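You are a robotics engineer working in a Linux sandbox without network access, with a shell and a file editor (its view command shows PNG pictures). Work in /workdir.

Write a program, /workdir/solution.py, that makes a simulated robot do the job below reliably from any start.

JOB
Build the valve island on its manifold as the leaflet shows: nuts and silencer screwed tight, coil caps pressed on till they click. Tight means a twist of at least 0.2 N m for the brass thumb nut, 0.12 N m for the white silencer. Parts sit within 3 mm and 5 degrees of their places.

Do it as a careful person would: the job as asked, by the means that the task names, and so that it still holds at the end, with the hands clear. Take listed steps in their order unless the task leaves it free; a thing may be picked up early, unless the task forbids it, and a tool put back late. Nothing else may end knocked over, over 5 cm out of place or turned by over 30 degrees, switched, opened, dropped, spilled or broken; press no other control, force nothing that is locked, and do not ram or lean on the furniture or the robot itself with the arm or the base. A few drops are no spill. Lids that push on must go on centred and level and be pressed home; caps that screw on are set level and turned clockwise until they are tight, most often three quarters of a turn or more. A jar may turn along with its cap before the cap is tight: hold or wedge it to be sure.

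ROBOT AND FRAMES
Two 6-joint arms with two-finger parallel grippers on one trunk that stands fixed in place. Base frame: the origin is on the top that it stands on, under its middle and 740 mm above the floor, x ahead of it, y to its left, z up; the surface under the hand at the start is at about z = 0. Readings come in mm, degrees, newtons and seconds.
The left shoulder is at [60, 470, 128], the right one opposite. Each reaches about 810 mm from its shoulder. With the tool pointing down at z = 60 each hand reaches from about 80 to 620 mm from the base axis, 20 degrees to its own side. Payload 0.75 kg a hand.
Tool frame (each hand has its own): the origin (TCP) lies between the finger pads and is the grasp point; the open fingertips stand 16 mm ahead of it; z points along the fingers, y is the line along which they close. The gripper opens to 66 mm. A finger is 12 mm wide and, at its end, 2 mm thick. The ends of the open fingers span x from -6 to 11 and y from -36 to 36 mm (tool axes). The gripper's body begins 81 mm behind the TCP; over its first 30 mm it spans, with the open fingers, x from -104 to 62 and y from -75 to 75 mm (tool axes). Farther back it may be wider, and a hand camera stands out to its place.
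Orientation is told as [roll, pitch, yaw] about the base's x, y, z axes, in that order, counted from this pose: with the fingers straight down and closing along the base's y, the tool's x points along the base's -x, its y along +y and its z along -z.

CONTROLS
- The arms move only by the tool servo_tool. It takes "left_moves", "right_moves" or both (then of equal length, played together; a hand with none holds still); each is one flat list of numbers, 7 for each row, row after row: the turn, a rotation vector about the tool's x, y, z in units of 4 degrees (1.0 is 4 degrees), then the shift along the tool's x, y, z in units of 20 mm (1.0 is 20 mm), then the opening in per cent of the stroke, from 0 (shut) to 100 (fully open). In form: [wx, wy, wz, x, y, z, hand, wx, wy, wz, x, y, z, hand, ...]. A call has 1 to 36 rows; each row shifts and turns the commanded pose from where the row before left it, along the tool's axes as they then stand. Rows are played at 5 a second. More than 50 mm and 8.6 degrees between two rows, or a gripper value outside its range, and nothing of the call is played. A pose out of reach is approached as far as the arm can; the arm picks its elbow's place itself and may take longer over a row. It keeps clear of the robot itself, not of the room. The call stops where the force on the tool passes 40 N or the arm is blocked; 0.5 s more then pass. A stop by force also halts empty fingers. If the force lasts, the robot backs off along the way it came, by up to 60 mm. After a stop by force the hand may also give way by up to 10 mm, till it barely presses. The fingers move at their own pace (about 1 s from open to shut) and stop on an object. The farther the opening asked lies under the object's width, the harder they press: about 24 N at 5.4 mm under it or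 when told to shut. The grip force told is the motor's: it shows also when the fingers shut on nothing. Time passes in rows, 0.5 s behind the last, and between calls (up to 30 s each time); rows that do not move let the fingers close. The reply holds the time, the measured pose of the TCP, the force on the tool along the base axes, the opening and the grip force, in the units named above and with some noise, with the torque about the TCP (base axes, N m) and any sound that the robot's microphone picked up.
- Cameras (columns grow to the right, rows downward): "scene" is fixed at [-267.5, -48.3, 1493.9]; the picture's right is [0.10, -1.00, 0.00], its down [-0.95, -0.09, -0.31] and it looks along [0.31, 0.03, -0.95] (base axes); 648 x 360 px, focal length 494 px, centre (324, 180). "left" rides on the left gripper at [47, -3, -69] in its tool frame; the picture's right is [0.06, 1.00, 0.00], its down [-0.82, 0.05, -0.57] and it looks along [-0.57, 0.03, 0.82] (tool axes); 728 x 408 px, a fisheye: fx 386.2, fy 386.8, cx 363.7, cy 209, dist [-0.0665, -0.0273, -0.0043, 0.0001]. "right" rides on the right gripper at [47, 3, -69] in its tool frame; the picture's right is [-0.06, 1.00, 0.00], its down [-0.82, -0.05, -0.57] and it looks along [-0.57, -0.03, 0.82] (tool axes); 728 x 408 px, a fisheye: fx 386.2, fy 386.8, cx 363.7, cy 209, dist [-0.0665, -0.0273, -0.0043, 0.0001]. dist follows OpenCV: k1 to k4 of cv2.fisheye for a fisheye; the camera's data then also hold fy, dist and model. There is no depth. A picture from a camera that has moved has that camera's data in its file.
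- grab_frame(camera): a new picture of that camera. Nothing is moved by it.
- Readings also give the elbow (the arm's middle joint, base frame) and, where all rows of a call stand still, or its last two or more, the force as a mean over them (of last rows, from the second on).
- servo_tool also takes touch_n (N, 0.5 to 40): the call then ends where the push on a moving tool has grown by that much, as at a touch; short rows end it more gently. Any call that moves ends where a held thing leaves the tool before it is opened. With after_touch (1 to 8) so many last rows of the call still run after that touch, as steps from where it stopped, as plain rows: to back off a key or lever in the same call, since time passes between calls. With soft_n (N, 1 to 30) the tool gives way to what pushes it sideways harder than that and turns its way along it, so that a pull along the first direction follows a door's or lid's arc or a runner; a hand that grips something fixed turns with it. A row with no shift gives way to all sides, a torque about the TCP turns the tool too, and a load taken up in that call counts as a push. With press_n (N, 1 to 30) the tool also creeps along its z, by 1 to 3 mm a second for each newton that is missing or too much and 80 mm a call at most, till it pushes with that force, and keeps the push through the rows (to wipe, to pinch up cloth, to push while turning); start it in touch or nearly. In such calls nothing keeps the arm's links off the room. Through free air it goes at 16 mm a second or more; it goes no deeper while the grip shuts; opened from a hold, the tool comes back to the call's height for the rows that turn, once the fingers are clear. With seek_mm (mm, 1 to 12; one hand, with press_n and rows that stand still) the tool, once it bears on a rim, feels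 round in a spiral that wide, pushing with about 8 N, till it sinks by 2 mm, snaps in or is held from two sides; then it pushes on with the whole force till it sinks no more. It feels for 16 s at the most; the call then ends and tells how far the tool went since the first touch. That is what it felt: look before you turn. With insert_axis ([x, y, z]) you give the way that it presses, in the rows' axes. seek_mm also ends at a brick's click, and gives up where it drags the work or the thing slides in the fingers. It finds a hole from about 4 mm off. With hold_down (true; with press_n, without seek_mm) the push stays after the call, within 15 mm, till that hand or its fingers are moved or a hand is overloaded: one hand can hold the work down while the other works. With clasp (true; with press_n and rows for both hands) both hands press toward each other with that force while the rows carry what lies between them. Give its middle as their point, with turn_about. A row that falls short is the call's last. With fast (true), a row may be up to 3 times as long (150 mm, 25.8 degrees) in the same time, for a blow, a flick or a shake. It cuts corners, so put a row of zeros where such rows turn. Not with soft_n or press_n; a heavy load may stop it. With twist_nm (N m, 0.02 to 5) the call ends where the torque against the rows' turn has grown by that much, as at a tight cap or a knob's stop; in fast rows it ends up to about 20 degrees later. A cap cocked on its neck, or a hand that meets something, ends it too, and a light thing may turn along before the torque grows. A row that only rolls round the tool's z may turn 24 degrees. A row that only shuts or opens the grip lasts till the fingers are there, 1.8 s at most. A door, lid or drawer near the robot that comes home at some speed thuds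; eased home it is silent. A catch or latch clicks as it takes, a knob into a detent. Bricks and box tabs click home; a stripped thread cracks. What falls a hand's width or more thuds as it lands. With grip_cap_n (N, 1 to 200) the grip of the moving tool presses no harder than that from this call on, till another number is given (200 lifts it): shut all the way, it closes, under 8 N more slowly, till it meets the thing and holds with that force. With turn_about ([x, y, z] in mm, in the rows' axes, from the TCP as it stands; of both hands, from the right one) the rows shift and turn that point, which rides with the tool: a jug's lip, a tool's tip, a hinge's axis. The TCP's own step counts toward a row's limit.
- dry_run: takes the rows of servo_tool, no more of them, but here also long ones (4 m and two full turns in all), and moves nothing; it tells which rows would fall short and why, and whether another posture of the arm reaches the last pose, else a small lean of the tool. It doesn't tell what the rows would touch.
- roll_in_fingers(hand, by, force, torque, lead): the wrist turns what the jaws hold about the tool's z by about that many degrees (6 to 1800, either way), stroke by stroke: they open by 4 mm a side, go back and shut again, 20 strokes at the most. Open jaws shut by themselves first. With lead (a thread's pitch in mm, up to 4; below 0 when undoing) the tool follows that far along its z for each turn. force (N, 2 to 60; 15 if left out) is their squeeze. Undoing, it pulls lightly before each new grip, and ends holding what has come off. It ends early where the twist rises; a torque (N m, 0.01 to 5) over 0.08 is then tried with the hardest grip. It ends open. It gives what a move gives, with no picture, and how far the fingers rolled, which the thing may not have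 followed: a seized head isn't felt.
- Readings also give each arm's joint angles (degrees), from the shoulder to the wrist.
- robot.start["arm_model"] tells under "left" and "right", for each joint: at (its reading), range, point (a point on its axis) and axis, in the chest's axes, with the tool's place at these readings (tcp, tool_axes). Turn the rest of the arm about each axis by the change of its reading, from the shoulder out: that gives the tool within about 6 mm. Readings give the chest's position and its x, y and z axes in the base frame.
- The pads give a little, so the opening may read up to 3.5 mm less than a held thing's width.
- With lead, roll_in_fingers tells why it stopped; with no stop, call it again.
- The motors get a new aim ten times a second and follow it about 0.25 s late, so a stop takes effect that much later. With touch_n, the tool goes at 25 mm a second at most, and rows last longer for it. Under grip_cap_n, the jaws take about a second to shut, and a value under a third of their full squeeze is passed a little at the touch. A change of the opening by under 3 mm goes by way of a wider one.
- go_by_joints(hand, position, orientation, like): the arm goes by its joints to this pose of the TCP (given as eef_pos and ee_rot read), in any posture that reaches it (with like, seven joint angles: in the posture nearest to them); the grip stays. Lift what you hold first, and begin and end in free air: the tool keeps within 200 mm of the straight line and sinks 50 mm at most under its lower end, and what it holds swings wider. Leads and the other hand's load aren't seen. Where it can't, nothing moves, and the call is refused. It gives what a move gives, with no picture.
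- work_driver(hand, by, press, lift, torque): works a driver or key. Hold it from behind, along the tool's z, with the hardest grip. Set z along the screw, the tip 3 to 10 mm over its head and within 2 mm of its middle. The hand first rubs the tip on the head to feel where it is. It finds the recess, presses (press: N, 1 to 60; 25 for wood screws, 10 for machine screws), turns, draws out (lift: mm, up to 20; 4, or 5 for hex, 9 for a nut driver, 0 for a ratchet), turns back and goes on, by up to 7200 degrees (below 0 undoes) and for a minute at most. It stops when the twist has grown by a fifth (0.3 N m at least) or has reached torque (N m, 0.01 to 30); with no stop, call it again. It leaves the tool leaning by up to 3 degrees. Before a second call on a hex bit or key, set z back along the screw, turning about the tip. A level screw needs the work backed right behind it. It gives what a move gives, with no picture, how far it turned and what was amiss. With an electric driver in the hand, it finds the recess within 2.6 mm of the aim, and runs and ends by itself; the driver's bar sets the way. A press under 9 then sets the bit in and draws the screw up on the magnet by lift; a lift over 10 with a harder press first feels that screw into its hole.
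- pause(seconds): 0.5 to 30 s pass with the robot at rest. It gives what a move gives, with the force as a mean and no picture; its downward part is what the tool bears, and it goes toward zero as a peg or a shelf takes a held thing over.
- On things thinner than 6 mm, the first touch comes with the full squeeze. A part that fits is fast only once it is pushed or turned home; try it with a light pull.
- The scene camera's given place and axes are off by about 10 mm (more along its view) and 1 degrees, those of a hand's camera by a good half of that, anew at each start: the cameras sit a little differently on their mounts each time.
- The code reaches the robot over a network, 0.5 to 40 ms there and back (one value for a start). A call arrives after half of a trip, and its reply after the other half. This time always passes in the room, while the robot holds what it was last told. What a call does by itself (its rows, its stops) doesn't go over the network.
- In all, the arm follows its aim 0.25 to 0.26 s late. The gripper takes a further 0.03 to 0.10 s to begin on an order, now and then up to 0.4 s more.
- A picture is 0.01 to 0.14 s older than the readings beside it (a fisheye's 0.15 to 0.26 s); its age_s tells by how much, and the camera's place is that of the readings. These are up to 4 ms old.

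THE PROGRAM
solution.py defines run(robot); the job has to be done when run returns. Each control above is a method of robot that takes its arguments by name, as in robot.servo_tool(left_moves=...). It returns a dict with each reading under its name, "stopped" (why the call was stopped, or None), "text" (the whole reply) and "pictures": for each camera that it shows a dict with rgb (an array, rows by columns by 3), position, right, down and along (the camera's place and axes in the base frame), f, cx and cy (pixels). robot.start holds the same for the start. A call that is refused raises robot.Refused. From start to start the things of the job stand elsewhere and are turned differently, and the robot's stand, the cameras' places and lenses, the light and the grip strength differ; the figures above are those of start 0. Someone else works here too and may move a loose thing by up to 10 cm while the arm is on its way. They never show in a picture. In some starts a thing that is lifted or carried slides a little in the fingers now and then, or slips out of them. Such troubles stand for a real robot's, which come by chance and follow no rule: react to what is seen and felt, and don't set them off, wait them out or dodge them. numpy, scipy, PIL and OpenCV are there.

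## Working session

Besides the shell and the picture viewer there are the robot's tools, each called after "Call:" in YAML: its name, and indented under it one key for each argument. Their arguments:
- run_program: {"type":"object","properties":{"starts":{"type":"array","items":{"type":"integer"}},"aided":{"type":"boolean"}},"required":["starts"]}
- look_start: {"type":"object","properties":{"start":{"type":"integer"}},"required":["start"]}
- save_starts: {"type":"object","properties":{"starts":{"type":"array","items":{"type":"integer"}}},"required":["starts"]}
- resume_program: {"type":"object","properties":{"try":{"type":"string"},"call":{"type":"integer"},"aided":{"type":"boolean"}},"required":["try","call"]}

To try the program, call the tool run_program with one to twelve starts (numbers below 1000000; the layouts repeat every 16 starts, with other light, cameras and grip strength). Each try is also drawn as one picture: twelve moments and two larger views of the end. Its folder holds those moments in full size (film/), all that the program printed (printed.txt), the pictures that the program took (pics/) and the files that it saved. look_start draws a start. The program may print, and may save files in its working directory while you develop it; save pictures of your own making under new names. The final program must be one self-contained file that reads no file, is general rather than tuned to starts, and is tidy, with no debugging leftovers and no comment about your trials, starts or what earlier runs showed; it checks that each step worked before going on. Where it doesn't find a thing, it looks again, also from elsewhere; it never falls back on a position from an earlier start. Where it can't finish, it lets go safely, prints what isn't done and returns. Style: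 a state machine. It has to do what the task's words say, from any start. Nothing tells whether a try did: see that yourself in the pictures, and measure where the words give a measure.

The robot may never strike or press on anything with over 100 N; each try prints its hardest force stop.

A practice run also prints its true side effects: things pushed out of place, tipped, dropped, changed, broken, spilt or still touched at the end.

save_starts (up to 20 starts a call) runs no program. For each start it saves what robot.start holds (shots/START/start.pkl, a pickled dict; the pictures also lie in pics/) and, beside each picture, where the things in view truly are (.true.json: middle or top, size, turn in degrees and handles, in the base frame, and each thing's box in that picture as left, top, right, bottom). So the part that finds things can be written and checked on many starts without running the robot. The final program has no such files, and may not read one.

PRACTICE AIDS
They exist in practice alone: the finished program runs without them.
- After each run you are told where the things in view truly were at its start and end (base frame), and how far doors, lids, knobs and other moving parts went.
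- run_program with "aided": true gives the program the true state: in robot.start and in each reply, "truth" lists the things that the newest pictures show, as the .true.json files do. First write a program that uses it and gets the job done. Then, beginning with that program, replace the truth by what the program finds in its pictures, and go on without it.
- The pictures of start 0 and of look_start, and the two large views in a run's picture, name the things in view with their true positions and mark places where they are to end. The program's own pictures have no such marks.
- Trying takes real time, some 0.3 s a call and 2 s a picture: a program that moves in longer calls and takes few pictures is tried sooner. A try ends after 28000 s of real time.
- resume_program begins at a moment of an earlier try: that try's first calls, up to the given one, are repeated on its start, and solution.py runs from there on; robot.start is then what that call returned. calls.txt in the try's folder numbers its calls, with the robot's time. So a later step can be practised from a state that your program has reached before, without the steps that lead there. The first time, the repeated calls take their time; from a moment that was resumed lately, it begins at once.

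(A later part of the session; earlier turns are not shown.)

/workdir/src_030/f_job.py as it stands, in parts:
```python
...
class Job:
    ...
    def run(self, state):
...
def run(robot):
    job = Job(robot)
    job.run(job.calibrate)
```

Call:
run_program:
  starts: [160,161,162,163,164,165,166,167,168,169,170,171]
  aided: false

```text
start 160: the program ran to its end; ended at 1428 s after 819 calls; force stops 0; side effects: none; picture: runs/030_start160/film.png
truly, at the start (base frame, mm): green seal plate middle [330.0, 339.0, 16.0], turned -90.0 degrees; blue valve middle [70.0, 313.0, 32.0], turned 109.0 degrees; black coil middle [291.0, -343.0, 15.0], turned 10.0 degrees; green seal plate middle [330.0, 283.0, 16.0], turned -90.0 degrees; silver valve middle [227.0, 413.0, 32.0], turned 80.0 degrees; black coil middle [493.0, -496.0, 15.0], turned -58.0 degrees; green seal plate middle [330.0, 227.0, 16.0], turned -90.0 degrees; silver valve middle [441.0, 239.0, 32.0], turned -48.0 degrees; black coil middle [389.0, -185.0, 15.0], turned -174.0 degrees; green seal plate middle [330.0, 171.0, 16.0], turned -90.0 degrees; blue valve middle [174.0, 288.0, 32.0], turned -130.0 degrees; black coil middle [339.0, -256.0, 15.0], turned 134.0 degrees; clamp bar middle [140.0, -10.0, 10.0], turned -112.0 degrees; yellow coil cap middle [44.0, -281.0, 7.0], turned -60.0 degrees; yellow coil cap middle [479.0, -297.0, 7.0], turned -78.0 degrees; yellow coil cap middle [204.0, -302.0, 7.0], turned 70.0 degrees
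truly, at the end (base frame, mm): green seal plate middle [270.0, -127.0, 34.0], turned -90.0 degrees; blue valve middle [270.0, -126.0, 67.0], turned -90.0 degrees; black coil middle [282.0, -78.0, 74.0], turned -90.0 degrees; green seal plate middle [271.0, -79.0, 34.0], turned -90.0 degrees; silver valve middle [270.0, -79.0, 67.0], turned -90.0 degrees; black coil middle [282.0, -126.0, 74.0], turned -90.0 degrees; green seal plate middle [271.0, -31.0, 34.0], turned -90.0 degrees; silver valve middle [271.0, -31.0, 67.0], turned -90.0 degrees; black coil middle [281.0, 18.0, 74.0], turned -92.0 degrees; blue valve middle [270.0, 17.0, 67.0], turned -90.0 degrees; black coil middle [282.0, -31.0, 74.0], turned -90.0 degrees; clamp bar middle [247.0, -55.0, 63.0], turned -90.0 degrees; yellow coil cap middle [288.0, -31.0, 97.0], turned -59.0 degrees; yellow coil cap middle [287.0, -126.0, 97.0], turned -18.0 degrees; yellow coil cap middle [287.0, 17.0, 97.0], turned 70.0 degrees; yellow coil cap middle [287.0, -79.0, 97.0], turned -50.0 degrees
The valve island is built.

start 161: the program ran to its end; ended at 1560 s after 868 calls; force stops 0; side effects: none; picture: runs/030_start161/film.png
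truly, at the start (base frame, mm): green seal plate middle [430.0, 339.0, 16.0], turned -90.0 degrees; blue valve middle [264.0, 356.0, 32.0], turned 154.0 degrees; black coil middle [277.0, -204.0, 15.0], turned 93.0 degrees; green seal plate middle [430.0, 283.0, 16.0], turned -90.0 degrees; silver valve middle [266.0, 248.0, 32.0], turned -13.0 degrees; black coil middle [302.0, -155.0, 15.0], turned 81.0 degrees; green seal plate middle [430.0, 227.0, 16.0], turned -90.0 degrees; silver valve middle [451.0, -25.0, 32.0], turned -92.0 degrees; black coil middle [204.0, -296.0, 15.0], turned 175.0 degrees; green seal plate middle [429.0, 169.0, 16.0], turned -96.0 degrees; blue valve middle [551.0, 291.0, 32.0], turned 122.0 degrees; black coil middle [260.0, -390.0, 15.0], turned -68.0 degrees; clamp bar middle [213.0, -17.0, 4.0], turned -91.0 degrees; yellow coil cap middle [121.0, 7.0, 7.0], turned 137.0 degrees; yellow coil cap middle [164.0, -101.0, 7.0], turned -174.0 degrees; yellow coil cap middle [387.0, -354.0, 7.0], turned 4.0 degrees
truly, at the end (base frame, mm): green seal plate middle [371.0, -126.0, 34.0], turned -90.0 degrees; blue valve middle [370.0, -127.0, 67.0], turned -90.0 degrees; black coil middle [382.0, 18.0, 74.0], turned -90.0 degrees; green seal plate middle [371.0, -78.0, 34.0], turned -90.0 degrees; silver valve middle [370.0, -79.0, 67.0], turned -90.0 degrees; black coil middle [382.0, -126.0, 74.0], turned -90.0 degrees; silver valve middle [370.0, -31.0, 67.0], turned -89.0 degrees; black coil middle [382.0, -30.0, 74.0], turned -90.0 degrees; green seal plate middle [370.0, 18.0, 34.0], turned -90.0 degrees; blue valve middle [370.0, 17.0, 67.0], turned -90.0 degrees; black coil middle [381.0, -79.0, 74.0], turned -90.0 degrees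; clamp bar middle [348.0, -54.0, 63.0], turned 90.0 degrees; yellow coil cap middle [387.0, -127.0, 97.0], turned 137.0 degrees; yellow coil cap middle [387.0, 17.0, 97.0], turned -174.0 degrees; yellow coil cap middle [387.0, -79.0, 97.0], turned 5.0 degrees; yellow coil cap middle [387.0, -30.0, 97.0], turned 132.0 degrees
The valve island is built.

start 162: the program ran to its end; ended at 1644 s after 949 calls; force stops 0; side effects: none; picture: runs/030_start162/film.png
truly, at the start (base frame, mm): green seal plate middle [428.0, 386.0, 16.0], turned -89.0 degrees; blue valve middle [453.0, 495.0, 32.0], turned -131.0 degrees; black coil middle [303.0, -382.0, 15.0], turned -57.0 degrees; green seal plate middle [431.0, 329.0, 16.0], turned -90.0 degrees; silver valve middle [191.0, 391.0, 32.0], turned -59.0 degrees; black coil middle [413.0, -287.0, 15.0], turned 29.0 degrees; green seal plate middle [430.0, 271.0, 16.0], turned -86.0 degrees; silver valve middle [163.0, 182.0, 32.0], turned 83.0 degrees; black coil middle [110.0, -77.0, 15.0], turned -3.0 degrees; green seal plate middle [430.0, 221.0, 16.0], turned -90.0 degrees; blue valve middle [244.0, 291.0, 32.0], turned -47.0 degrees; black coil middle [557.0, -397.0, 15.0], turned 2.0 degrees; clamp bar middle [232.0, 14.0, 12.0], turned -88.0 degrees; yellow coil cap middle [231.0, -301.0, 7.0], turned -57.0 degrees; yellow coil cap middle [283.0, -141.0, 7.0], turned -69.0 degrees; yellow coil cap middle [388.0, -346.0, 7.0], turned 55.0 degrees
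truly, at the end (base frame, mm): green seal plate middle [370.0, -78.0, 34.0], turned -90.0 degrees; blue valve middle [370.0, -77.0, 67.0], turned -90.0 degrees; black coil middle [382.0, 18.0, 74.0], turned -90.0 degrees; green seal plate middle [370.0, -29.0, 34.0], turned -90.0 degrees; silver valve middle [370.0, -29.0, 67.0], turned -90.0 degrees; black coil middle [381.0, -77.0, 74.0], turned -90.0 degrees; green seal plate middle [370.0, 19.0, 34.0], turned -90.0 degrees; silver valve middle [370.0, 19.0, 67.0], turned -90.0 degrees; black coil middle [382.0, 68.0, 74.0], turned -90.0 degrees; blue valve middle [370.0, 67.0, 67.0], turned -90.0 degrees; black coil middle [381.0, -30.0, 74.0], turned -90.0 degrees; clamp bar middle [348.0, -6.0, 63.0], turned -90.0 degrees; yellow coil cap middle [387.0, -29.0, 97.0], turned -57.0 degrees; yellow coil cap middle [387.0, 19.0, 97.0], turned -38.0 degrees; yellow coil cap middle [387.0, -77.0, 97.0], turned 56.0 degrees; yellow coil cap middle [387.0, 67.0, 97.0], turned 179.0 degrees
The valve island is built.

start 163: the program ran to its end; ended at 1540 s after 857 calls; force stops 0; side effects: none; picture: runs/030_start163/film.png
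truly, at the start (base frame, mm): green seal plate middle [430.0, 439.0, 16.0], turned -90.0 degrees; blue valve middle [320.0, 363.0, 32.0], turned 84.0 degrees; black coil middle [338.0, -123.0, 15.0], turned 175.0 degrees; green seal plate middle [429.0, 387.0, 16.0], turned -90.0 degrees; silver valve middle [188.0, 358.0, 32.0], turned -47.0 degrees; black coil middle [103.0, -271.0, 15.0], turned 96.0 degrees; green seal plate middle [430.0, 327.0, 16.0], turned -90.0 degrees; silver valve middle [166.0, 124.0, 32.0], turned 140.0 degrees; black coil middle [436.0, -125.0, 15.0], turned 144.0 degrees; green seal plate middle [429.0, 271.0, 16.0], turned -96.0 degrees; blue valve middle [551.0, 464.0, 32.0], turned 49.0 degrees; black coil middle [244.0, -373.0, 15.0], turned 31.0 degrees; clamp bar middle [267.0, 25.0, 10.0], turned -102.0 degrees; yellow coil cap middle [317.0, -267.0, 7.0], turned 121.0 degrees; yellow coil cap middle [166.0, -31.0, 7.0], turned -147.0 degrees; yellow coil cap middle [415.0, -472.0, 7.0], turned -104.0 degrees
truly, at the end (base frame, mm): green seal plate middle [371.0, -27.0, 34.0], turned -90.0 degrees; blue valve middle [370.0, 117.0, 67.0], turned -90.0 degrees; black coil middle [382.0, 116.0, 74.0], turned -90.0 degrees; green seal plate middle [370.0, 21.0, 34.0], turned -89.0 degrees; silver valve middle [370.0, 21.0, 67.0], turned -90.0 degrees; black coil middle [382.0, 68.0, 74.0], turned -90.0 degrees; silver valve middle [370.0, 69.0, 67.0], turned -90.0 degrees; black coil middle [381.0, 21.0, 74.0], turned -90.0 degrees; blue valve middle [370.0, -27.0, 67.0], turned -90.0 degrees; black coil middle [381.0, -28.0, 74.0], turned -90.0 degrees; clamp bar middle [348.0, 44.0, 63.0], turned 90.0 degrees; yellow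 coil cap middle [387.0, 21.0, 97.0], turned 151.0 degrees; yellow coil cap middle [387.0, 117.0, 97.0], turned -147.0 degrees; yellow coil cap middle [387.0, -27.0, 97.0], turned -104.0 degrees; yellow coil cap middle [387.0, 69.0, 97.0], turned -161.0 degrees; brass thumb nut middle [348.0, -75.0, 74.0], turned -16.0 degrees
The valve island is built.

start 164: the program ran to its end; ended at 1662 s after 938 calls; force stops 0; side effects: none; picture: runs/030_start164/film.png
truly, at the start (base frame, mm): green seal plate middle [429.0, 385.0, 16.0], turned -92.0 degrees; blue valve middle [265.0, 428.0, 32.0], turned -127.0 degrees; black coil middle [469.0, -150.0, 15.0], turned -165.0 degrees; green seal plate middle [431.0, 321.0, 16.0], turned -92.0 degrees; silver valve middle [514.0, 379.0, 32.0], turned -154.0 degrees; black coil middle [193.0, -127.0, 15.0], turned -112.0 degrees; green seal plate middle [430.0, 277.0, 16.0], turned -90.0 degrees; silver valve middle [166.0, 157.0, 32.0], turned 24.0 degrees; black coil middle [145.0, -320.0, 15.0], turned -35.0 degrees; green seal plate middle [430.0, 221.0, 16.0], turned -90.0 degrees; blue valve middle [451.0, 45.0, 32.0], turned -96.0 degrees; black coil middle [369.0, -255.0, 15.0], turned -14.0 degrees; clamp bar middle [280.0, -28.0, 8.0], turned -96.0 degrees; yellow coil cap middle [329.0, -340.0, 7.0], turned 5.0 degrees; yellow coil cap middle [396.0, -455.0, 7.0], turned -92.0 degrees; yellow coil cap middle [426.0, -211.0, 7.0], turned 49.0 degrees
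truly, at the end (base frame, mm): green seal plate middle [371.0, -76.0, 34.0], turned -90.0 degrees; blue valve middle [370.0, 67.0, 67.0], turned -90.0 degrees; black coil middle [382.0, 18.0, 74.0], turned -90.0 degrees; green seal plate middle [370.0, 19.0, 34.0], turned -90.0 degrees; silver valve middle [370.0, -29.0, 67.0], turned -90.0 degrees; black coil middle [382.0, 66.0, 74.0], turned -90.0 degrees; green seal plate middle [370.0, -30.0, 34.0], turned -90.0 degrees; silver valve middle [370.0, 19.0, 67.0], turned -90.0 degrees; black coil middle [382.0, -76.0, 74.0], turned -91.0 degrees; blue valve middle [370.0, -77.0, 67.0], turned -91.0 degrees; black coil middle [381.0, -28.0, 74.0], turned -92.0 degrees; clamp bar middle [349.0, -6.0, 63.0], turned -90.0 degrees; yellow coil cap middle [387.0, 19.0, 97.0], turned 35.0 degrees; yellow coil cap middle [387.0, -29.0, 97.0], turned -92.0 degrees; yellow coil cap middle [387.0, 67.0, 97.0], turned 51.0 degrees; yellow coil cap middle [387.0, -77.0, 97.0], turned -117.0 degrees
Trouble: the left arm is not where it was sent
The valve island is built.

start 165: the program ran to its end; ended at 1404 s after 802 calls; force stops 0; side effects: none; picture: runs/030_start165/film.png
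truly, at the start (base frame, mm): green seal plate middle [430.0, 439.0, 16.0], turned -90.0 degrees; blue valve middle [221.0, 238.0, 32.0], turned 115.0 degrees; black coil middle [170.0, 144.0, 15.0], turned 161.0 degrees; green seal plate middle [430.0, 383.0, 16.0], turned -90.0 degrees; silver valve middle [309.0, 473.0, 32.0], turned 152.0 degrees; black coil middle [313.0, -147.0, 15.0], turned 79.0 degrees; green seal plate middle [430.0, 327.0, 16.0], turned -90.0 degrees; silver valve middle [156.0, 18.0, 32.0], turned 117.0 degrees; black coil middle [437.0, -94.0, 15.0], turned -108.0 degrees; green seal plate middle [430.0, 271.0, 16.0], turned -90.0 degrees; blue valve middle [191.0, 319.0, 32.0], turned -70.0 degrees; black coil middle [413.0, -161.0, 15.0], turned -113.0 degrees; clamp bar middle [254.0, 43.0, 12.0], turned -95.0 degrees; yellow coil cap middle [483.0, 140.0, 7.0], turned 132.0 degrees; yellow coil cap middle [620.0, -147.0, 7.0], turned 130.0 degrees; yellow coil cap middle [299.0, -411.0, 7.0], turned -158.0 degrees
truly, at the end (base frame, mm): green seal plate middle [371.0, -27.0, 34.0], turned -90.0 degrees; blue valve middle [370.0, 117.0, 67.0], turned -90.0 degrees; black coil middle [382.0, 116.0, 74.0], turned -90.0 degrees; green seal plate middle [370.0, 21.0, 34.0], turned -90.0 degrees; silver valve middle [370.0, 21.0, 67.0], turned -90.0 degrees; black coil middle [381.0, 21.0, 74.0], turned -90.0 degrees; silver valve middle [370.0, 69.0, 67.0], turned -89.0 degrees; black coil middle [382.0, 69.0, 74.0], turned -90.0 degrees; green seal plate middle [370.0, 118.0, 34.0], turned -90.0 degrees; blue valve middle [370.0, -27.0, 67.0], turned -90.0 degrees; black coil middle [382.0, -27.0, 74.0], turned -90.0 degrees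; clamp bar middle [348.0, 45.0, 63.0], turned -90.0 degrees; yellow coil cap middle [387.0, 117.0, 97.0], turned 72.0 degrees; yellow coil cap middle [387.0, -27.0, 97.0], turned 130.0 degrees; yellow coil cap middle [387.0, 21.0, 97.0], turned -128.0 degrees; yellow coil cap middle [387.0, 69.0, 97.0], turned 133.0 degrees
The valve island is built.

start 166: the program ran to its end; ended at 1530 s after 841 calls; force stops 0; side effects: none; picture: runs/030_start166/film.png
truly, at the start (base frame, mm): green seal plate middle [430.0, 432.0, 16.0], turned -90.0 degrees; blue valve middle [239.0, 354.0, 32.0], turned 56.0 degrees; black coil middle [367.0, -173.0, 15.0], turned -109.0 degrees; green seal plate middle [430.0, 383.0, 16.0], turned -90.0 degrees; silver valve middle [267.0, 442.0, 32.0], turned -9.0 degrees; black coil middle [438.0, -212.0, 15.0], turned -14.0 degrees; green seal plate middle [430.0, 327.0, 16.0], turned -90.0 degrees; silver valve middle [466.0, 172.0, 32.0], turned -18.0 degrees; black coil middle [313.0, -281.0, 15.0], turned 6.0 degrees; green seal plate middle [430.0, 271.0, 16.0], turned -90.0 degrees; blue valve middle [329.0, 293.0, 32.0], turned 105.0 degrees; black coil middle [128.0, -366.0, 15.0], turned 90.0 degrees; clamp bar middle [236.0, 63.0, 12.0], turned -90.0 degrees; yellow coil cap middle [391.0, -357.0, 7.0], turned -106.0 degrees; yellow coil cap middle [240.0, -320.0, 7.0], turned -110.0 degrees; yellow coil cap middle [450.0, 67.0, 7.0], turned -26.0 degrees
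truly, at the end (base frame, mm): green seal plate middle [369.0, -27.0, 34.0], turned -91.0 degrees; blue valve middle [370.0, -27.0, 67.0], turned -90.0 degrees; black coil middle [381.0, 118.0, 74.0], turned -90.0 degrees; green seal plate middle [371.0, 20.0, 34.0], turned -90.0 degrees; silver valve middle [370.0, 21.0, 67.0], turned -90.0 degrees; black coil middle [381.0, 70.0, 74.0], turned -90.0 degrees; silver valve middle [370.0, 69.0, 67.0], turned -90.0 degrees; black coil middle [383.0, 21.0, 74.0], turned -90.0 degrees; green seal plate middle [370.0, 117.0, 34.0], turned -90.0 degrees; blue valve middle [370.0, 117.0, 67.0], turned -90.0 degrees; black coil middle [381.0, -27.0, 74.0], turned -90.0 degrees; clamp bar middle [349.0, 44.0, 63.0], turned 90.0 degrees; yellow coil cap middle [387.0, -27.0, 97.0], turned -136.0 degrees; yellow coil cap middle [387.0, 21.0, 97.0], turned -81.0 degrees; yellow coil cap middle [387.0, 117.0, 97.0], turned 153.0 degrees; yellow coil cap middle [387.0, 69.0, 97.0], turned -84.0 degrees
The valve island is built.

start 167: the program ran to its end; ended at 1846 s after 1048 calls; force stops 0; side effects: none; picture: runs/030_start167/film.png
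truly, at the start (base frame, mm): green seal plate middle [380.0, 389.0, 16.0], turned -90.0 degrees; blue valve middle [100.0, 56.0, 32.0], turned -140.0 degrees; black coil middle [206.0, -499.0, 15.0], turned 46.0 degrees; green seal plate middle [380.0, 341.0, 16.0], turned -89.0 degrees; silver valve middle [259.0, 227.0, 32.0], turned -144.0 degrees; black coil middle [518.0, -186.0, 15.0], turned -123.0 degrees; green seal plate middle [377.0, 275.0, 16.0], turned -89.0 degrees; silver valve middle [75.0, 170.0, 32.0], turned -117.0 degrees; black coil middle [243.0, -252.0, 15.0], turned -12.0 degrees; green seal plate middle [380.0, 221.0, 16.0], turned -90.0 degrees; blue valve middle [282.0, 442.0, 32.0], turned 31.0 degrees; black coil middle [266.0, -373.0, 15.0], turned -64.0 degrees; clamp bar middle [197.0, -6.0, 12.0], turned -88.0 degrees; yellow coil cap middle [388.0, -273.0, 7.0], turned 82.0 degrees; yellow coil cap middle [108.0, -210.0, 7.0], turned 53.0 degrees; yellow coil cap middle [236.0, -314.0, 7.0], turned -124.0 degrees
truly, at the end (base frame, mm): green seal plate middle [321.0, -76.0, 34.0], turned 90.0 degrees; blue valve middle [320.0, -77.0, 67.0], turned -90.0 degrees; black coil middle [332.0, -76.0, 74.0], turned -90.0 degrees; silver valve middle [320.0, 19.0, 67.0], turned -90.0 degrees; black coil middle [331.0, -29.0, 74.0], turned -90.0 degrees; silver valve middle [320.0, -29.0, 67.0], turned -90.0 degrees; black coil middle [332.0, 67.0, 74.0], turned -89.0 degrees; blue valve middle [320.0, 67.0, 67.0], turned -90.0 degrees; black coil middle [331.0, 19.0, 74.0], turned -90.0 degrees; clamp bar middle [298.0, -5.0, 63.0], turned -90.0 degrees; yellow coil cap middle [337.0, 67.0, 97.0], turned 100.0 degrees; yellow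 coil cap middle [337.0, 19.0, 97.0], turned 54.0 degrees; yellow coil cap middle [337.0, -29.0, 97.0], turned -123.0 degrees; yellow coil cap middle [337.0, -77.0, 97.0], turned 105.0 degrees; brass thumb nut middle [298.0, 115.0, 74.0], turned -144.0 degrees; brass thumb nut middle [298.0, -125.0, 74.0], turned 178.0 degrees
Trouble: the fingers missed the coil cap
The valve island is built.

start 168: the program ran to its end; ended at 1449 s after 828 calls; force stops 0; side effects: none; picture: runs/030_start168/film.png
truly, at the start (base frame, mm): green seal plate middle [430.0, 339.0, 16.0], turned -90.0 degrees; blue valve middle [174.0, 102.0, 32.0], turned -72.0 degrees; black coil middle [536.0, -526.0, 15.0], turned -20.0 degrees; green seal plate middle [430.0, 283.0, 16.0], turned -90.0 degrees; silver valve middle [340.0, 240.0, 32.0], turned 146.0 degrees; black coil middle [500.0, -390.0, 15.0], turned 58.0 degrees; green seal plate middle [429.0, 216.0, 16.0], turned -89.0 degrees; silver valve middle [342.0, 328.0, 32.0], turned -167.0 degrees; black coil middle [308.0, -199.0, 15.0], turned -151.0 degrees; green seal plate middle [430.0, 171.0, 16.0], turned -90.0 degrees; blue valve middle [242.0, 413.0, 32.0], turned -91.0 degrees; black coil middle [179.0, -123.0, 15.0], turned -74.0 degrees; clamp bar middle [257.0, -38.0, 12.0], turned -89.0 degrees; yellow coil cap middle [436.0, -88.0, 7.0], turned -48.0 degrees; yellow coil cap middle [466.0, -199.0, 7.0], turned 177.0 degrees; yellow coil cap middle [452.0, -250.0, 7.0], turned 117.0 degrees
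truly, at the end (base frame, mm): green seal plate middle [370.0, -128.0, 34.0], turned -90.0 degrees; blue valve middle [370.0, 17.0, 67.0], turned -89.0 degrees; black coil middle [382.0, -79.0, 74.0], turned -90.0 degrees; green seal plate middle [370.0, -79.0, 34.0], turned -90.0 degrees; silver valve middle [370.0, -31.0, 67.0], turned -91.0 degrees; black coil middle [381.0, -32.0, 74.0], turned -91.0 degrees; green seal plate middle [371.0, -31.0, 34.0], turned -90.0 degrees; silver valve middle [370.0, -79.0, 67.0], turned -90.0 degrees; black coil middle [382.0, -127.0, 74.0], turned -90.0 degrees; blue valve middle [370.0, -127.0, 67.0], turned -90.0 degrees; black coil middle [382.0, 17.0, 74.0], turned -90.0 degrees; clamp bar middle [348.0, -55.0, 63.0], turned -90.0 degrees; yellow coil cap middle [387.0, -79.0, 97.0], turned 132.0 degrees; yellow coil cap middle [387.0, 17.0, 97.0], turned 147.0 degrees; yellow coil cap middle [387.0, -31.0, 97.0], turned 117.0 degrees; yellow coil cap middle [387.0, -127.0, 97.0], turned 155.0 degrees
The valve island is built.

start 169: the program ran to its end; ended at 1782 s after 1002 calls; force stops 0; side effects: none; picture: runs/030_start169/film.png
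truly, at the start (base frame, mm): green seal plate middle [430.0, 439.0, 16.0], turned -90.0 degrees; blue valve middle [278.0, 309.0, 32.0], turned 174.0 degrees; black coil middle [195.0, -291.0, 15.0], turned -173.0 degrees; green seal plate middle [431.0, 375.0, 16.0], turned -91.0 degrees; silver valve middle [311.0, 477.0, 32.0], turned -133.0 degrees; black coil middle [184.0, -93.0, 15.0], turned 147.0 degrees; green seal plate middle [430.0, 327.0, 16.0], turned -90.0 degrees; silver valve middle [178.0, 162.0, 32.0], turned 115.0 degrees; black coil middle [354.0, -167.0, 15.0], turned -176.0 degrees; green seal plate middle [430.0, 271.0, 16.0], turned -90.0 degrees; blue valve middle [145.0, 258.0, 32.0], turned -5.0 degrees; black coil middle [547.0, -259.0, 15.0], turned 13.0 degrees; clamp bar middle [299.0, -34.0, 4.0], turned -83.0 degrees; yellow coil cap middle [489.0, -408.0, 7.0], turned -12.0 degrees; yellow coil cap middle [562.0, -335.0, 7.0], turned -68.0 degrees; yellow coil cap middle [315.0, 156.0, 7.0], turned -127.0 degrees
truly, at the end (base frame, mm): green seal plate middle [370.0, 20.0, 34.0], turned -90.0 degrees; blue valve middle [370.0, 117.0, 67.0], turned -90.0 degrees; black coil middle [382.0, -27.0, 74.0], turned -91.0 degrees; silver valve middle [370.0, 21.0, 67.0], turned -90.0 degrees; black coil middle [382.0, 116.0, 74.0], turned -90.0 degrees; green seal plate middle [371.0, -28.0, 34.0], turned -90.0 degrees; silver valve middle [370.0, 69.0, 67.0], turned -90.0 degrees; black coil middle [382.0, 68.0, 74.0], turned -90.0 degrees; blue valve middle [370.0, -27.0, 67.0], turned -90.0 degrees; black coil middle [381.0, 21.0, 74.0], turned -90.0 degrees; clamp bar middle [348.0, 45.0, 63.0], turned 90.0 degrees; yellow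 coil cap middle [387.0, 21.0, 97.0], turned 18.0 degrees; yellow coil cap middle [387.0, 69.0, 97.0], turned -68.0 degrees; yellow coil cap middle [387.0, -27.0, 97.0], turned -126.0 degrees; yellow coil cap middle [387.0, 117.0, 97.0], turned -60.0 degrees; brass thumb nut middle [348.0, 165.0, 74.0], turned -88.0 degrees
The valve island is built.

start 170: the program ran to its end; ended at 1415 s after 855 calls; force stops 0; side effects: none; picture: runs/030_start170/film.png
truly, at the start (base frame, mm): green seal plate middle [330.0, 339.0, 16.0], turned -90.0 degrees; blue valve middle [90.0, 267.0, 32.0], turned 148.0 degrees; black coil middle [341.0, -164.0, 15.0], turned -92.0 degrees; green seal plate middle [330.0, 283.0, 16.0], turned -90.0 degrees; silver valve middle [171.0, 350.0, 32.0], turned -178.0 degrees; black coil middle [280.0, -441.0, 15.0], turned -12.0 degrees; green seal plate middle [331.0, 230.0, 16.0], turned -87.0 degrees; silver valve middle [351.0, 84.0, 32.0], turned 161.0 degrees; black coil middle [2.0, -301.0, 15.0], turned 88.0 degrees; green seal plate middle [330.0, 171.0, 16.0], turned -90.0 degrees; blue valve middle [232.0, 386.0, 32.0], turned -31.0 degrees; black coil middle [211.0, -399.0, 15.0], turned 35.0 degrees; clamp bar middle [141.0, -53.0, 12.0], turned -88.0 degrees; yellow coil cap middle [77.0, -129.0, 7.0], turned 138.0 degrees; yellow coil cap middle [297.0, -346.0, 7.0], turned 171.0 degrees; yellow coil cap middle [196.0, -184.0, 7.0], turned -78.0 degrees
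truly, at the end (base frame, mm): green seal plate middle [270.0, -127.0, 34.0], turned -91.0 degrees; blue valve middle [270.0, 17.0, 67.0], turned -90.0 degrees; black coil middle [282.0, 17.0, 74.0], turned -90.0 degrees; green seal plate middle [271.0, -79.0, 34.0], turned -90.0 degrees; silver valve middle [270.0, -79.0, 67.0], turned -90.0 degrees; black coil middle [282.0, -126.0, 74.0], turned -91.0 degrees; green seal plate middle [271.0, -31.0, 34.0], turned -90.0 degrees; silver valve middle [270.0, -31.0, 67.0], turned -90.0 degrees; black coil middle [283.0, -30.0, 74.0], turned -90.0 degrees; blue valve middle [270.0, -127.0, 67.0], turned -90.0 degrees; black coil middle [282.0, -78.0, 74.0], turned -90.0 degrees; clamp bar middle [248.0, -54.0, 63.0], turned -90.0 degrees; yellow coil cap middle [287.0, -31.0, 97.0], turned 137.0 degrees; yellow coil cap middle [287.0, -79.0, 97.0], turned 167.0 degrees; yellow coil cap middle [287.0, 17.0, 97.0], turned -78.0 degrees; yellow coil cap middle [287.0, -127.0, 97.0], turned 26.0 degrees
The valve island is built.

start 171: the program ran to its end; ended at 1585 s after 934 calls; force stops 0; side effects: none; picture: runs/030_start171/film.png
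truly, at the start (base frame, mm): green seal plate middle [430.0, 339.0, 16.0], turned -90.0 degrees; blue valve middle [330.0, 382.0, 32.0], turned 84.0 degrees; black coil middle [275.0, -358.0, 15.0], turned 158.0 degrees; green seal plate middle [430.0, 283.0, 16.0], turned -90.0 degrees; silver valve middle [457.0, 50.0, 32.0], turned -70.0 degrees; black coil middle [449.0, -171.0, 15.0], turned 118.0 degrees; green seal plate middle [430.0, 227.0, 16.0], turned -90.0 degrees; silver valve middle [277.0, 261.0, 32.0], turned 69.0 degrees; black coil middle [403.0, -300.0, 15.0], turned 119.0 degrees; green seal plate middle [430.0, 171.0, 16.0], turned -90.0 degrees; blue valve middle [578.0, 220.0, 32.0], turned -102.0 degrees; black coil middle [543.0, -510.0, 15.0], turned -31.0 degrees; clamp bar middle [281.0, -129.0, 6.0], turned -72.0 degrees; yellow coil cap middle [323.0, -470.0, 7.0], turned -88.0 degrees; yellow coil cap middle [351.0, -401.0, 7.0], turned 151.0 degrees; yellow coil cap middle [104.0, -267.0, 7.0], turned 135.0 degrees
truly, at the end (base frame, mm): green seal plate middle [371.0, -126.0, 34.0], turned -90.0 degrees; blue valve middle [370.0, 17.0, 67.0], turned -90.0 degrees; black coil middle [381.0, -31.0, 74.0], turned -90.0 degrees; green seal plate middle [371.0, -78.0, 34.0], turned -90.0 degrees; silver valve middle [370.0, -31.0, 67.0], turned -90.0 degrees; black coil middle [382.0, -79.0, 74.0], turned -90.0 degrees; green seal plate middle [369.0, -31.0, 34.0], turned -90.0 degrees; silver valve middle [370.0, -79.0, 67.0], turned -90.0 degrees; black coil middle [382.0, 17.0, 74.0], turned -90.0 degrees; blue valve middle [370.0, -127.0, 67.0], turned -90.0 degrees; black coil middle [381.0, -127.0, 74.0], turned -90.0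 degrees; clamp bar middle [348.0, -55.0, 63.0], turned -90.0 degrees; yellow coil cap middle [387.0, -127.0, 97.0], turned -88.0 degrees; yellow coil cap middle [387.0, -79.0, 97.0], turned 151.0 degrees; yellow coil cap middle [387.0, -31.0, 97.0], turned 134.0 degrees; yellow coil cap middle [387.0, 17.0, 97.0], turned 44.0 degrees
The valve island is built.
```

View /workdir/runs/030_start160/film.png

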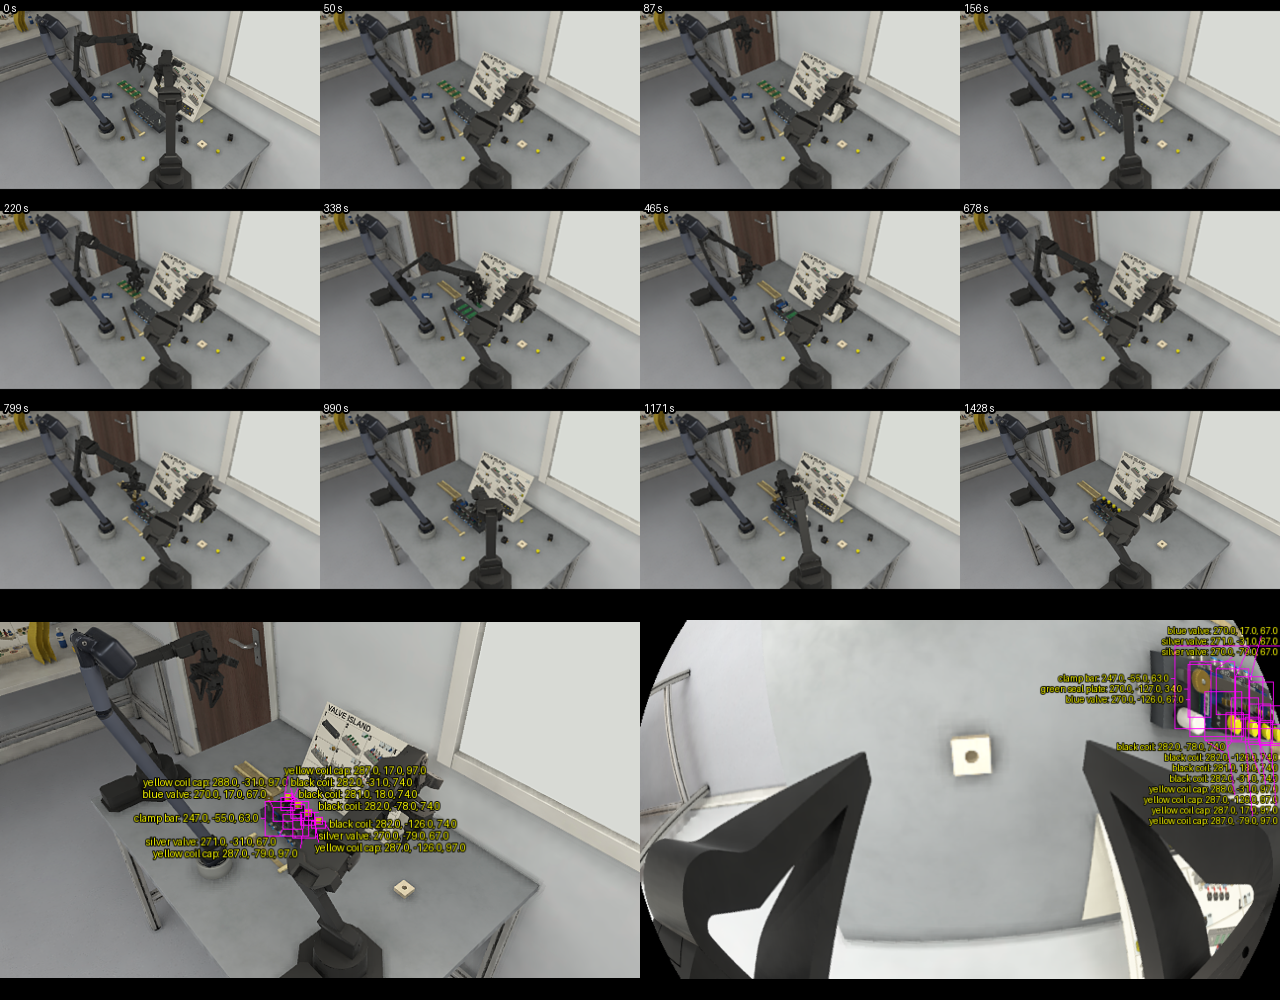

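```bash
cd /workdir; ls runs/030_start160 runs/030_start160/film; ls runs/030_start160/pics | tail -5; python3 -c "
import cv2,glob
for f in sorted(glob.glob('runs/030_start160/film/*'))[-4:]: print(f,cv2.imread(f).shape)
print(cv2.imread('runs/030_start160/film.png').shape)"; cat runs/030_start160/printed.txt
```

```text
runs/030_start160:
calls.txt
film
film.png
pics
printed.txt
solution.py

runs/030_start160/film:
00_0s.png
01_50s.png
02_87s.png
03_156s.png
04_220s.png
05_338s.png
06_465s.png
07_678s.png
08_799s.png
09_990s.png
10_1171s.png
11_1428s.png
863_right.png
872_right.json
872_right.png
879_right.json
879_right.png
runs/030_start160/film/08_799s.png (400, 640, 3)
runs/030_start160/film/09_990s.png (400, 640, 3)
runs/030_start160/film/10_1171s.png (400, 640, 3)
runs/030_start160/film/11_1428s.png (400, 640, 3)
(1000, 1280, 3)
The valve island is built.
```

```bash
cd /workdir; cat > ends.py <<'E'
import sys,glob,cv2,numpy as np,json,os
def tile(run):
    out=[]
    for side in ('left','right'):
        fs=sorted(glob.glob(f'{run}/pics/*_{side}.png'),key=lambda f:int(os.path.basename(f).split('_')[0]))
        im=cv2.imread(fs[-1]); im=(255*(im/255.)**.75).astype(np.uint8)
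        cv2.putText(im,run[-8:]+' '+os.path.basename(fs[-1]),(100,20),0,.6,(0,0,255),2); out.append(im)
    return np.hstack(out)
runs=[glob.glob(f'runs/{sys.argv[1]}_start{k}')[0] for k in sys.argv[2:]]
cv2.imwrite('v/a.png',np.vstack([tile(r) for r in runs]))
E
python3 ends.py 030 160 161 162 163
```

```text
(no output)
```

View /workdir/v/a.png

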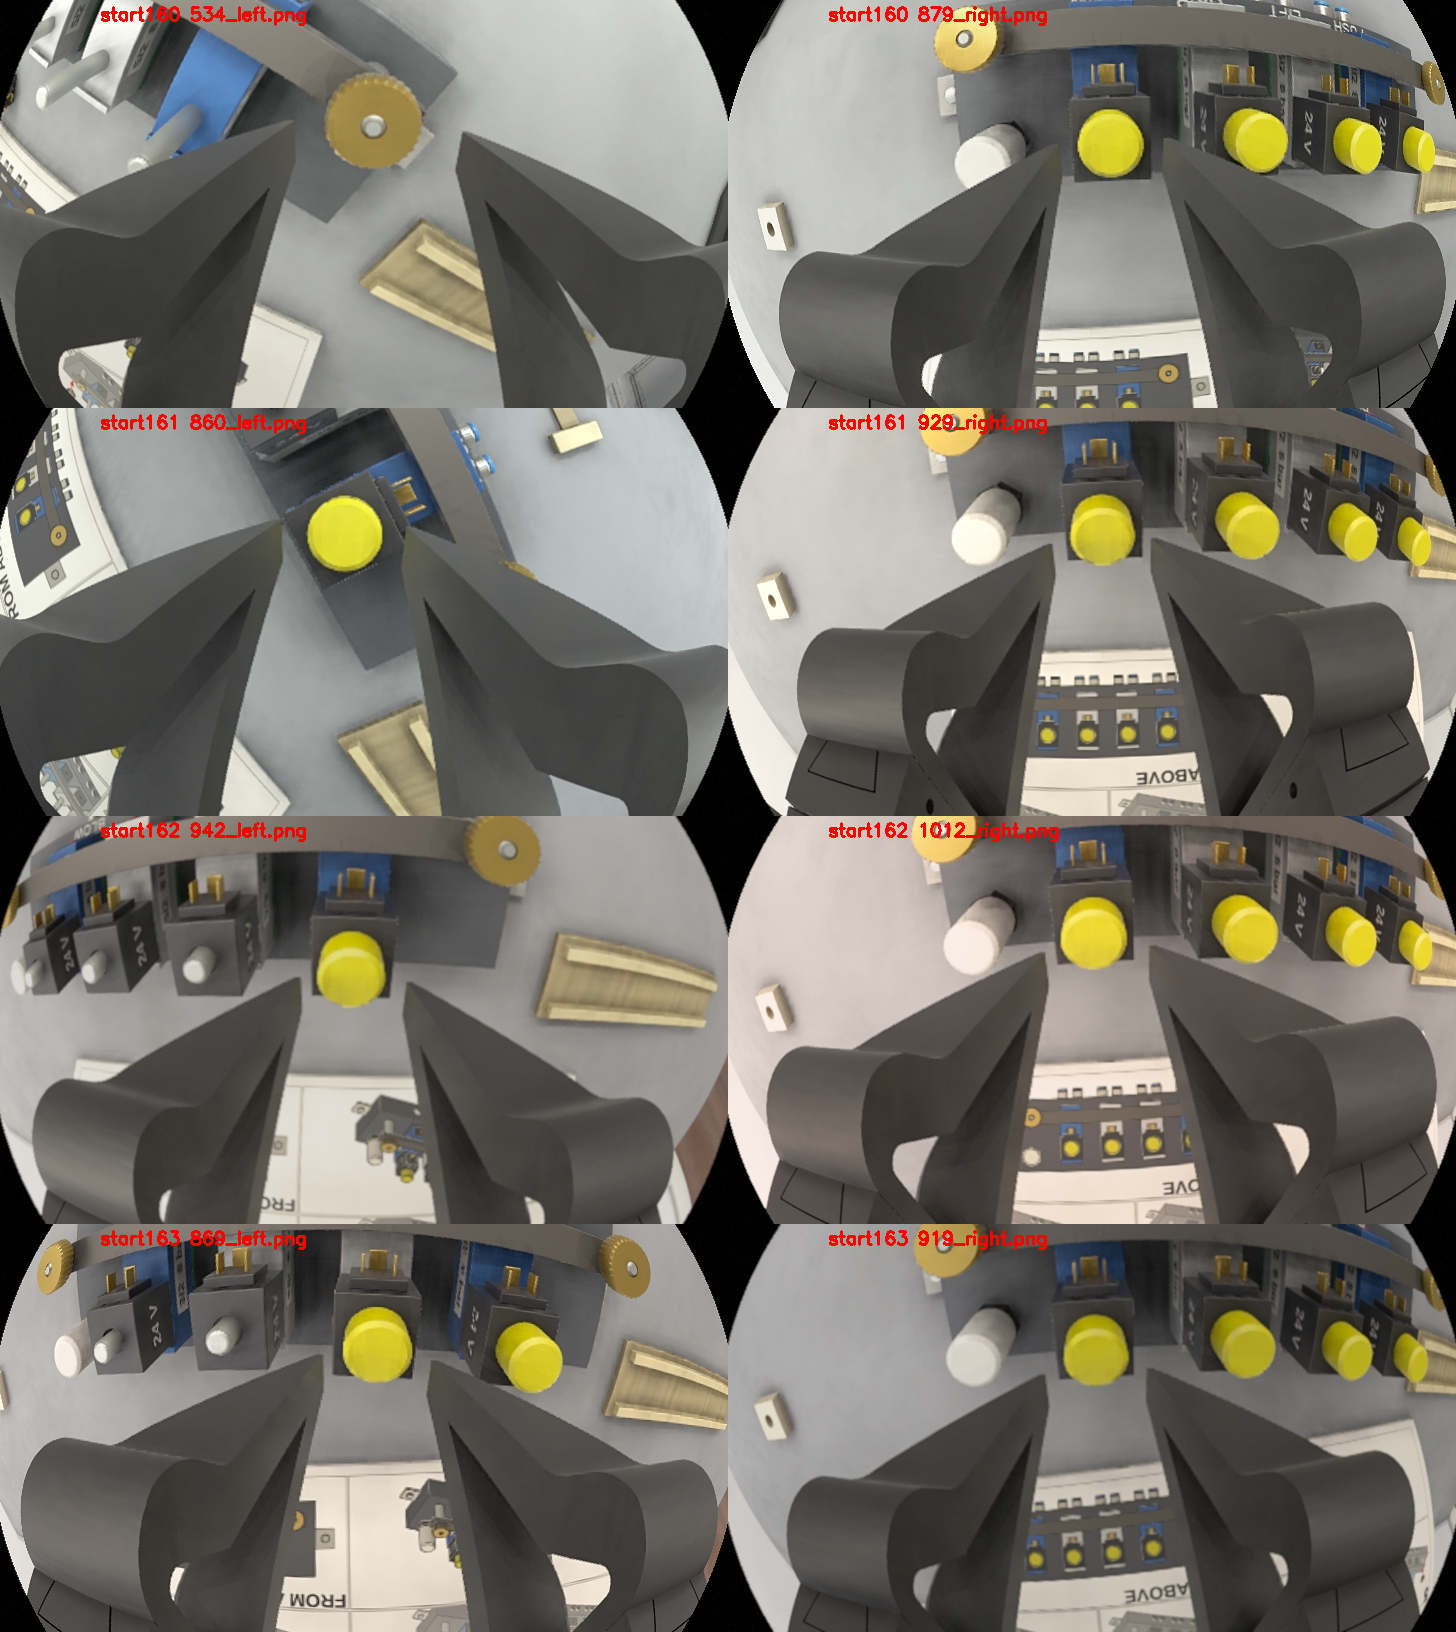

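```bash
cd /workdir; python3 ends.py 030 164 165 166 167; cp v/a.png v/b.png; python3 ends.py 030 168 169 170 171
```

```text
(no output)
```

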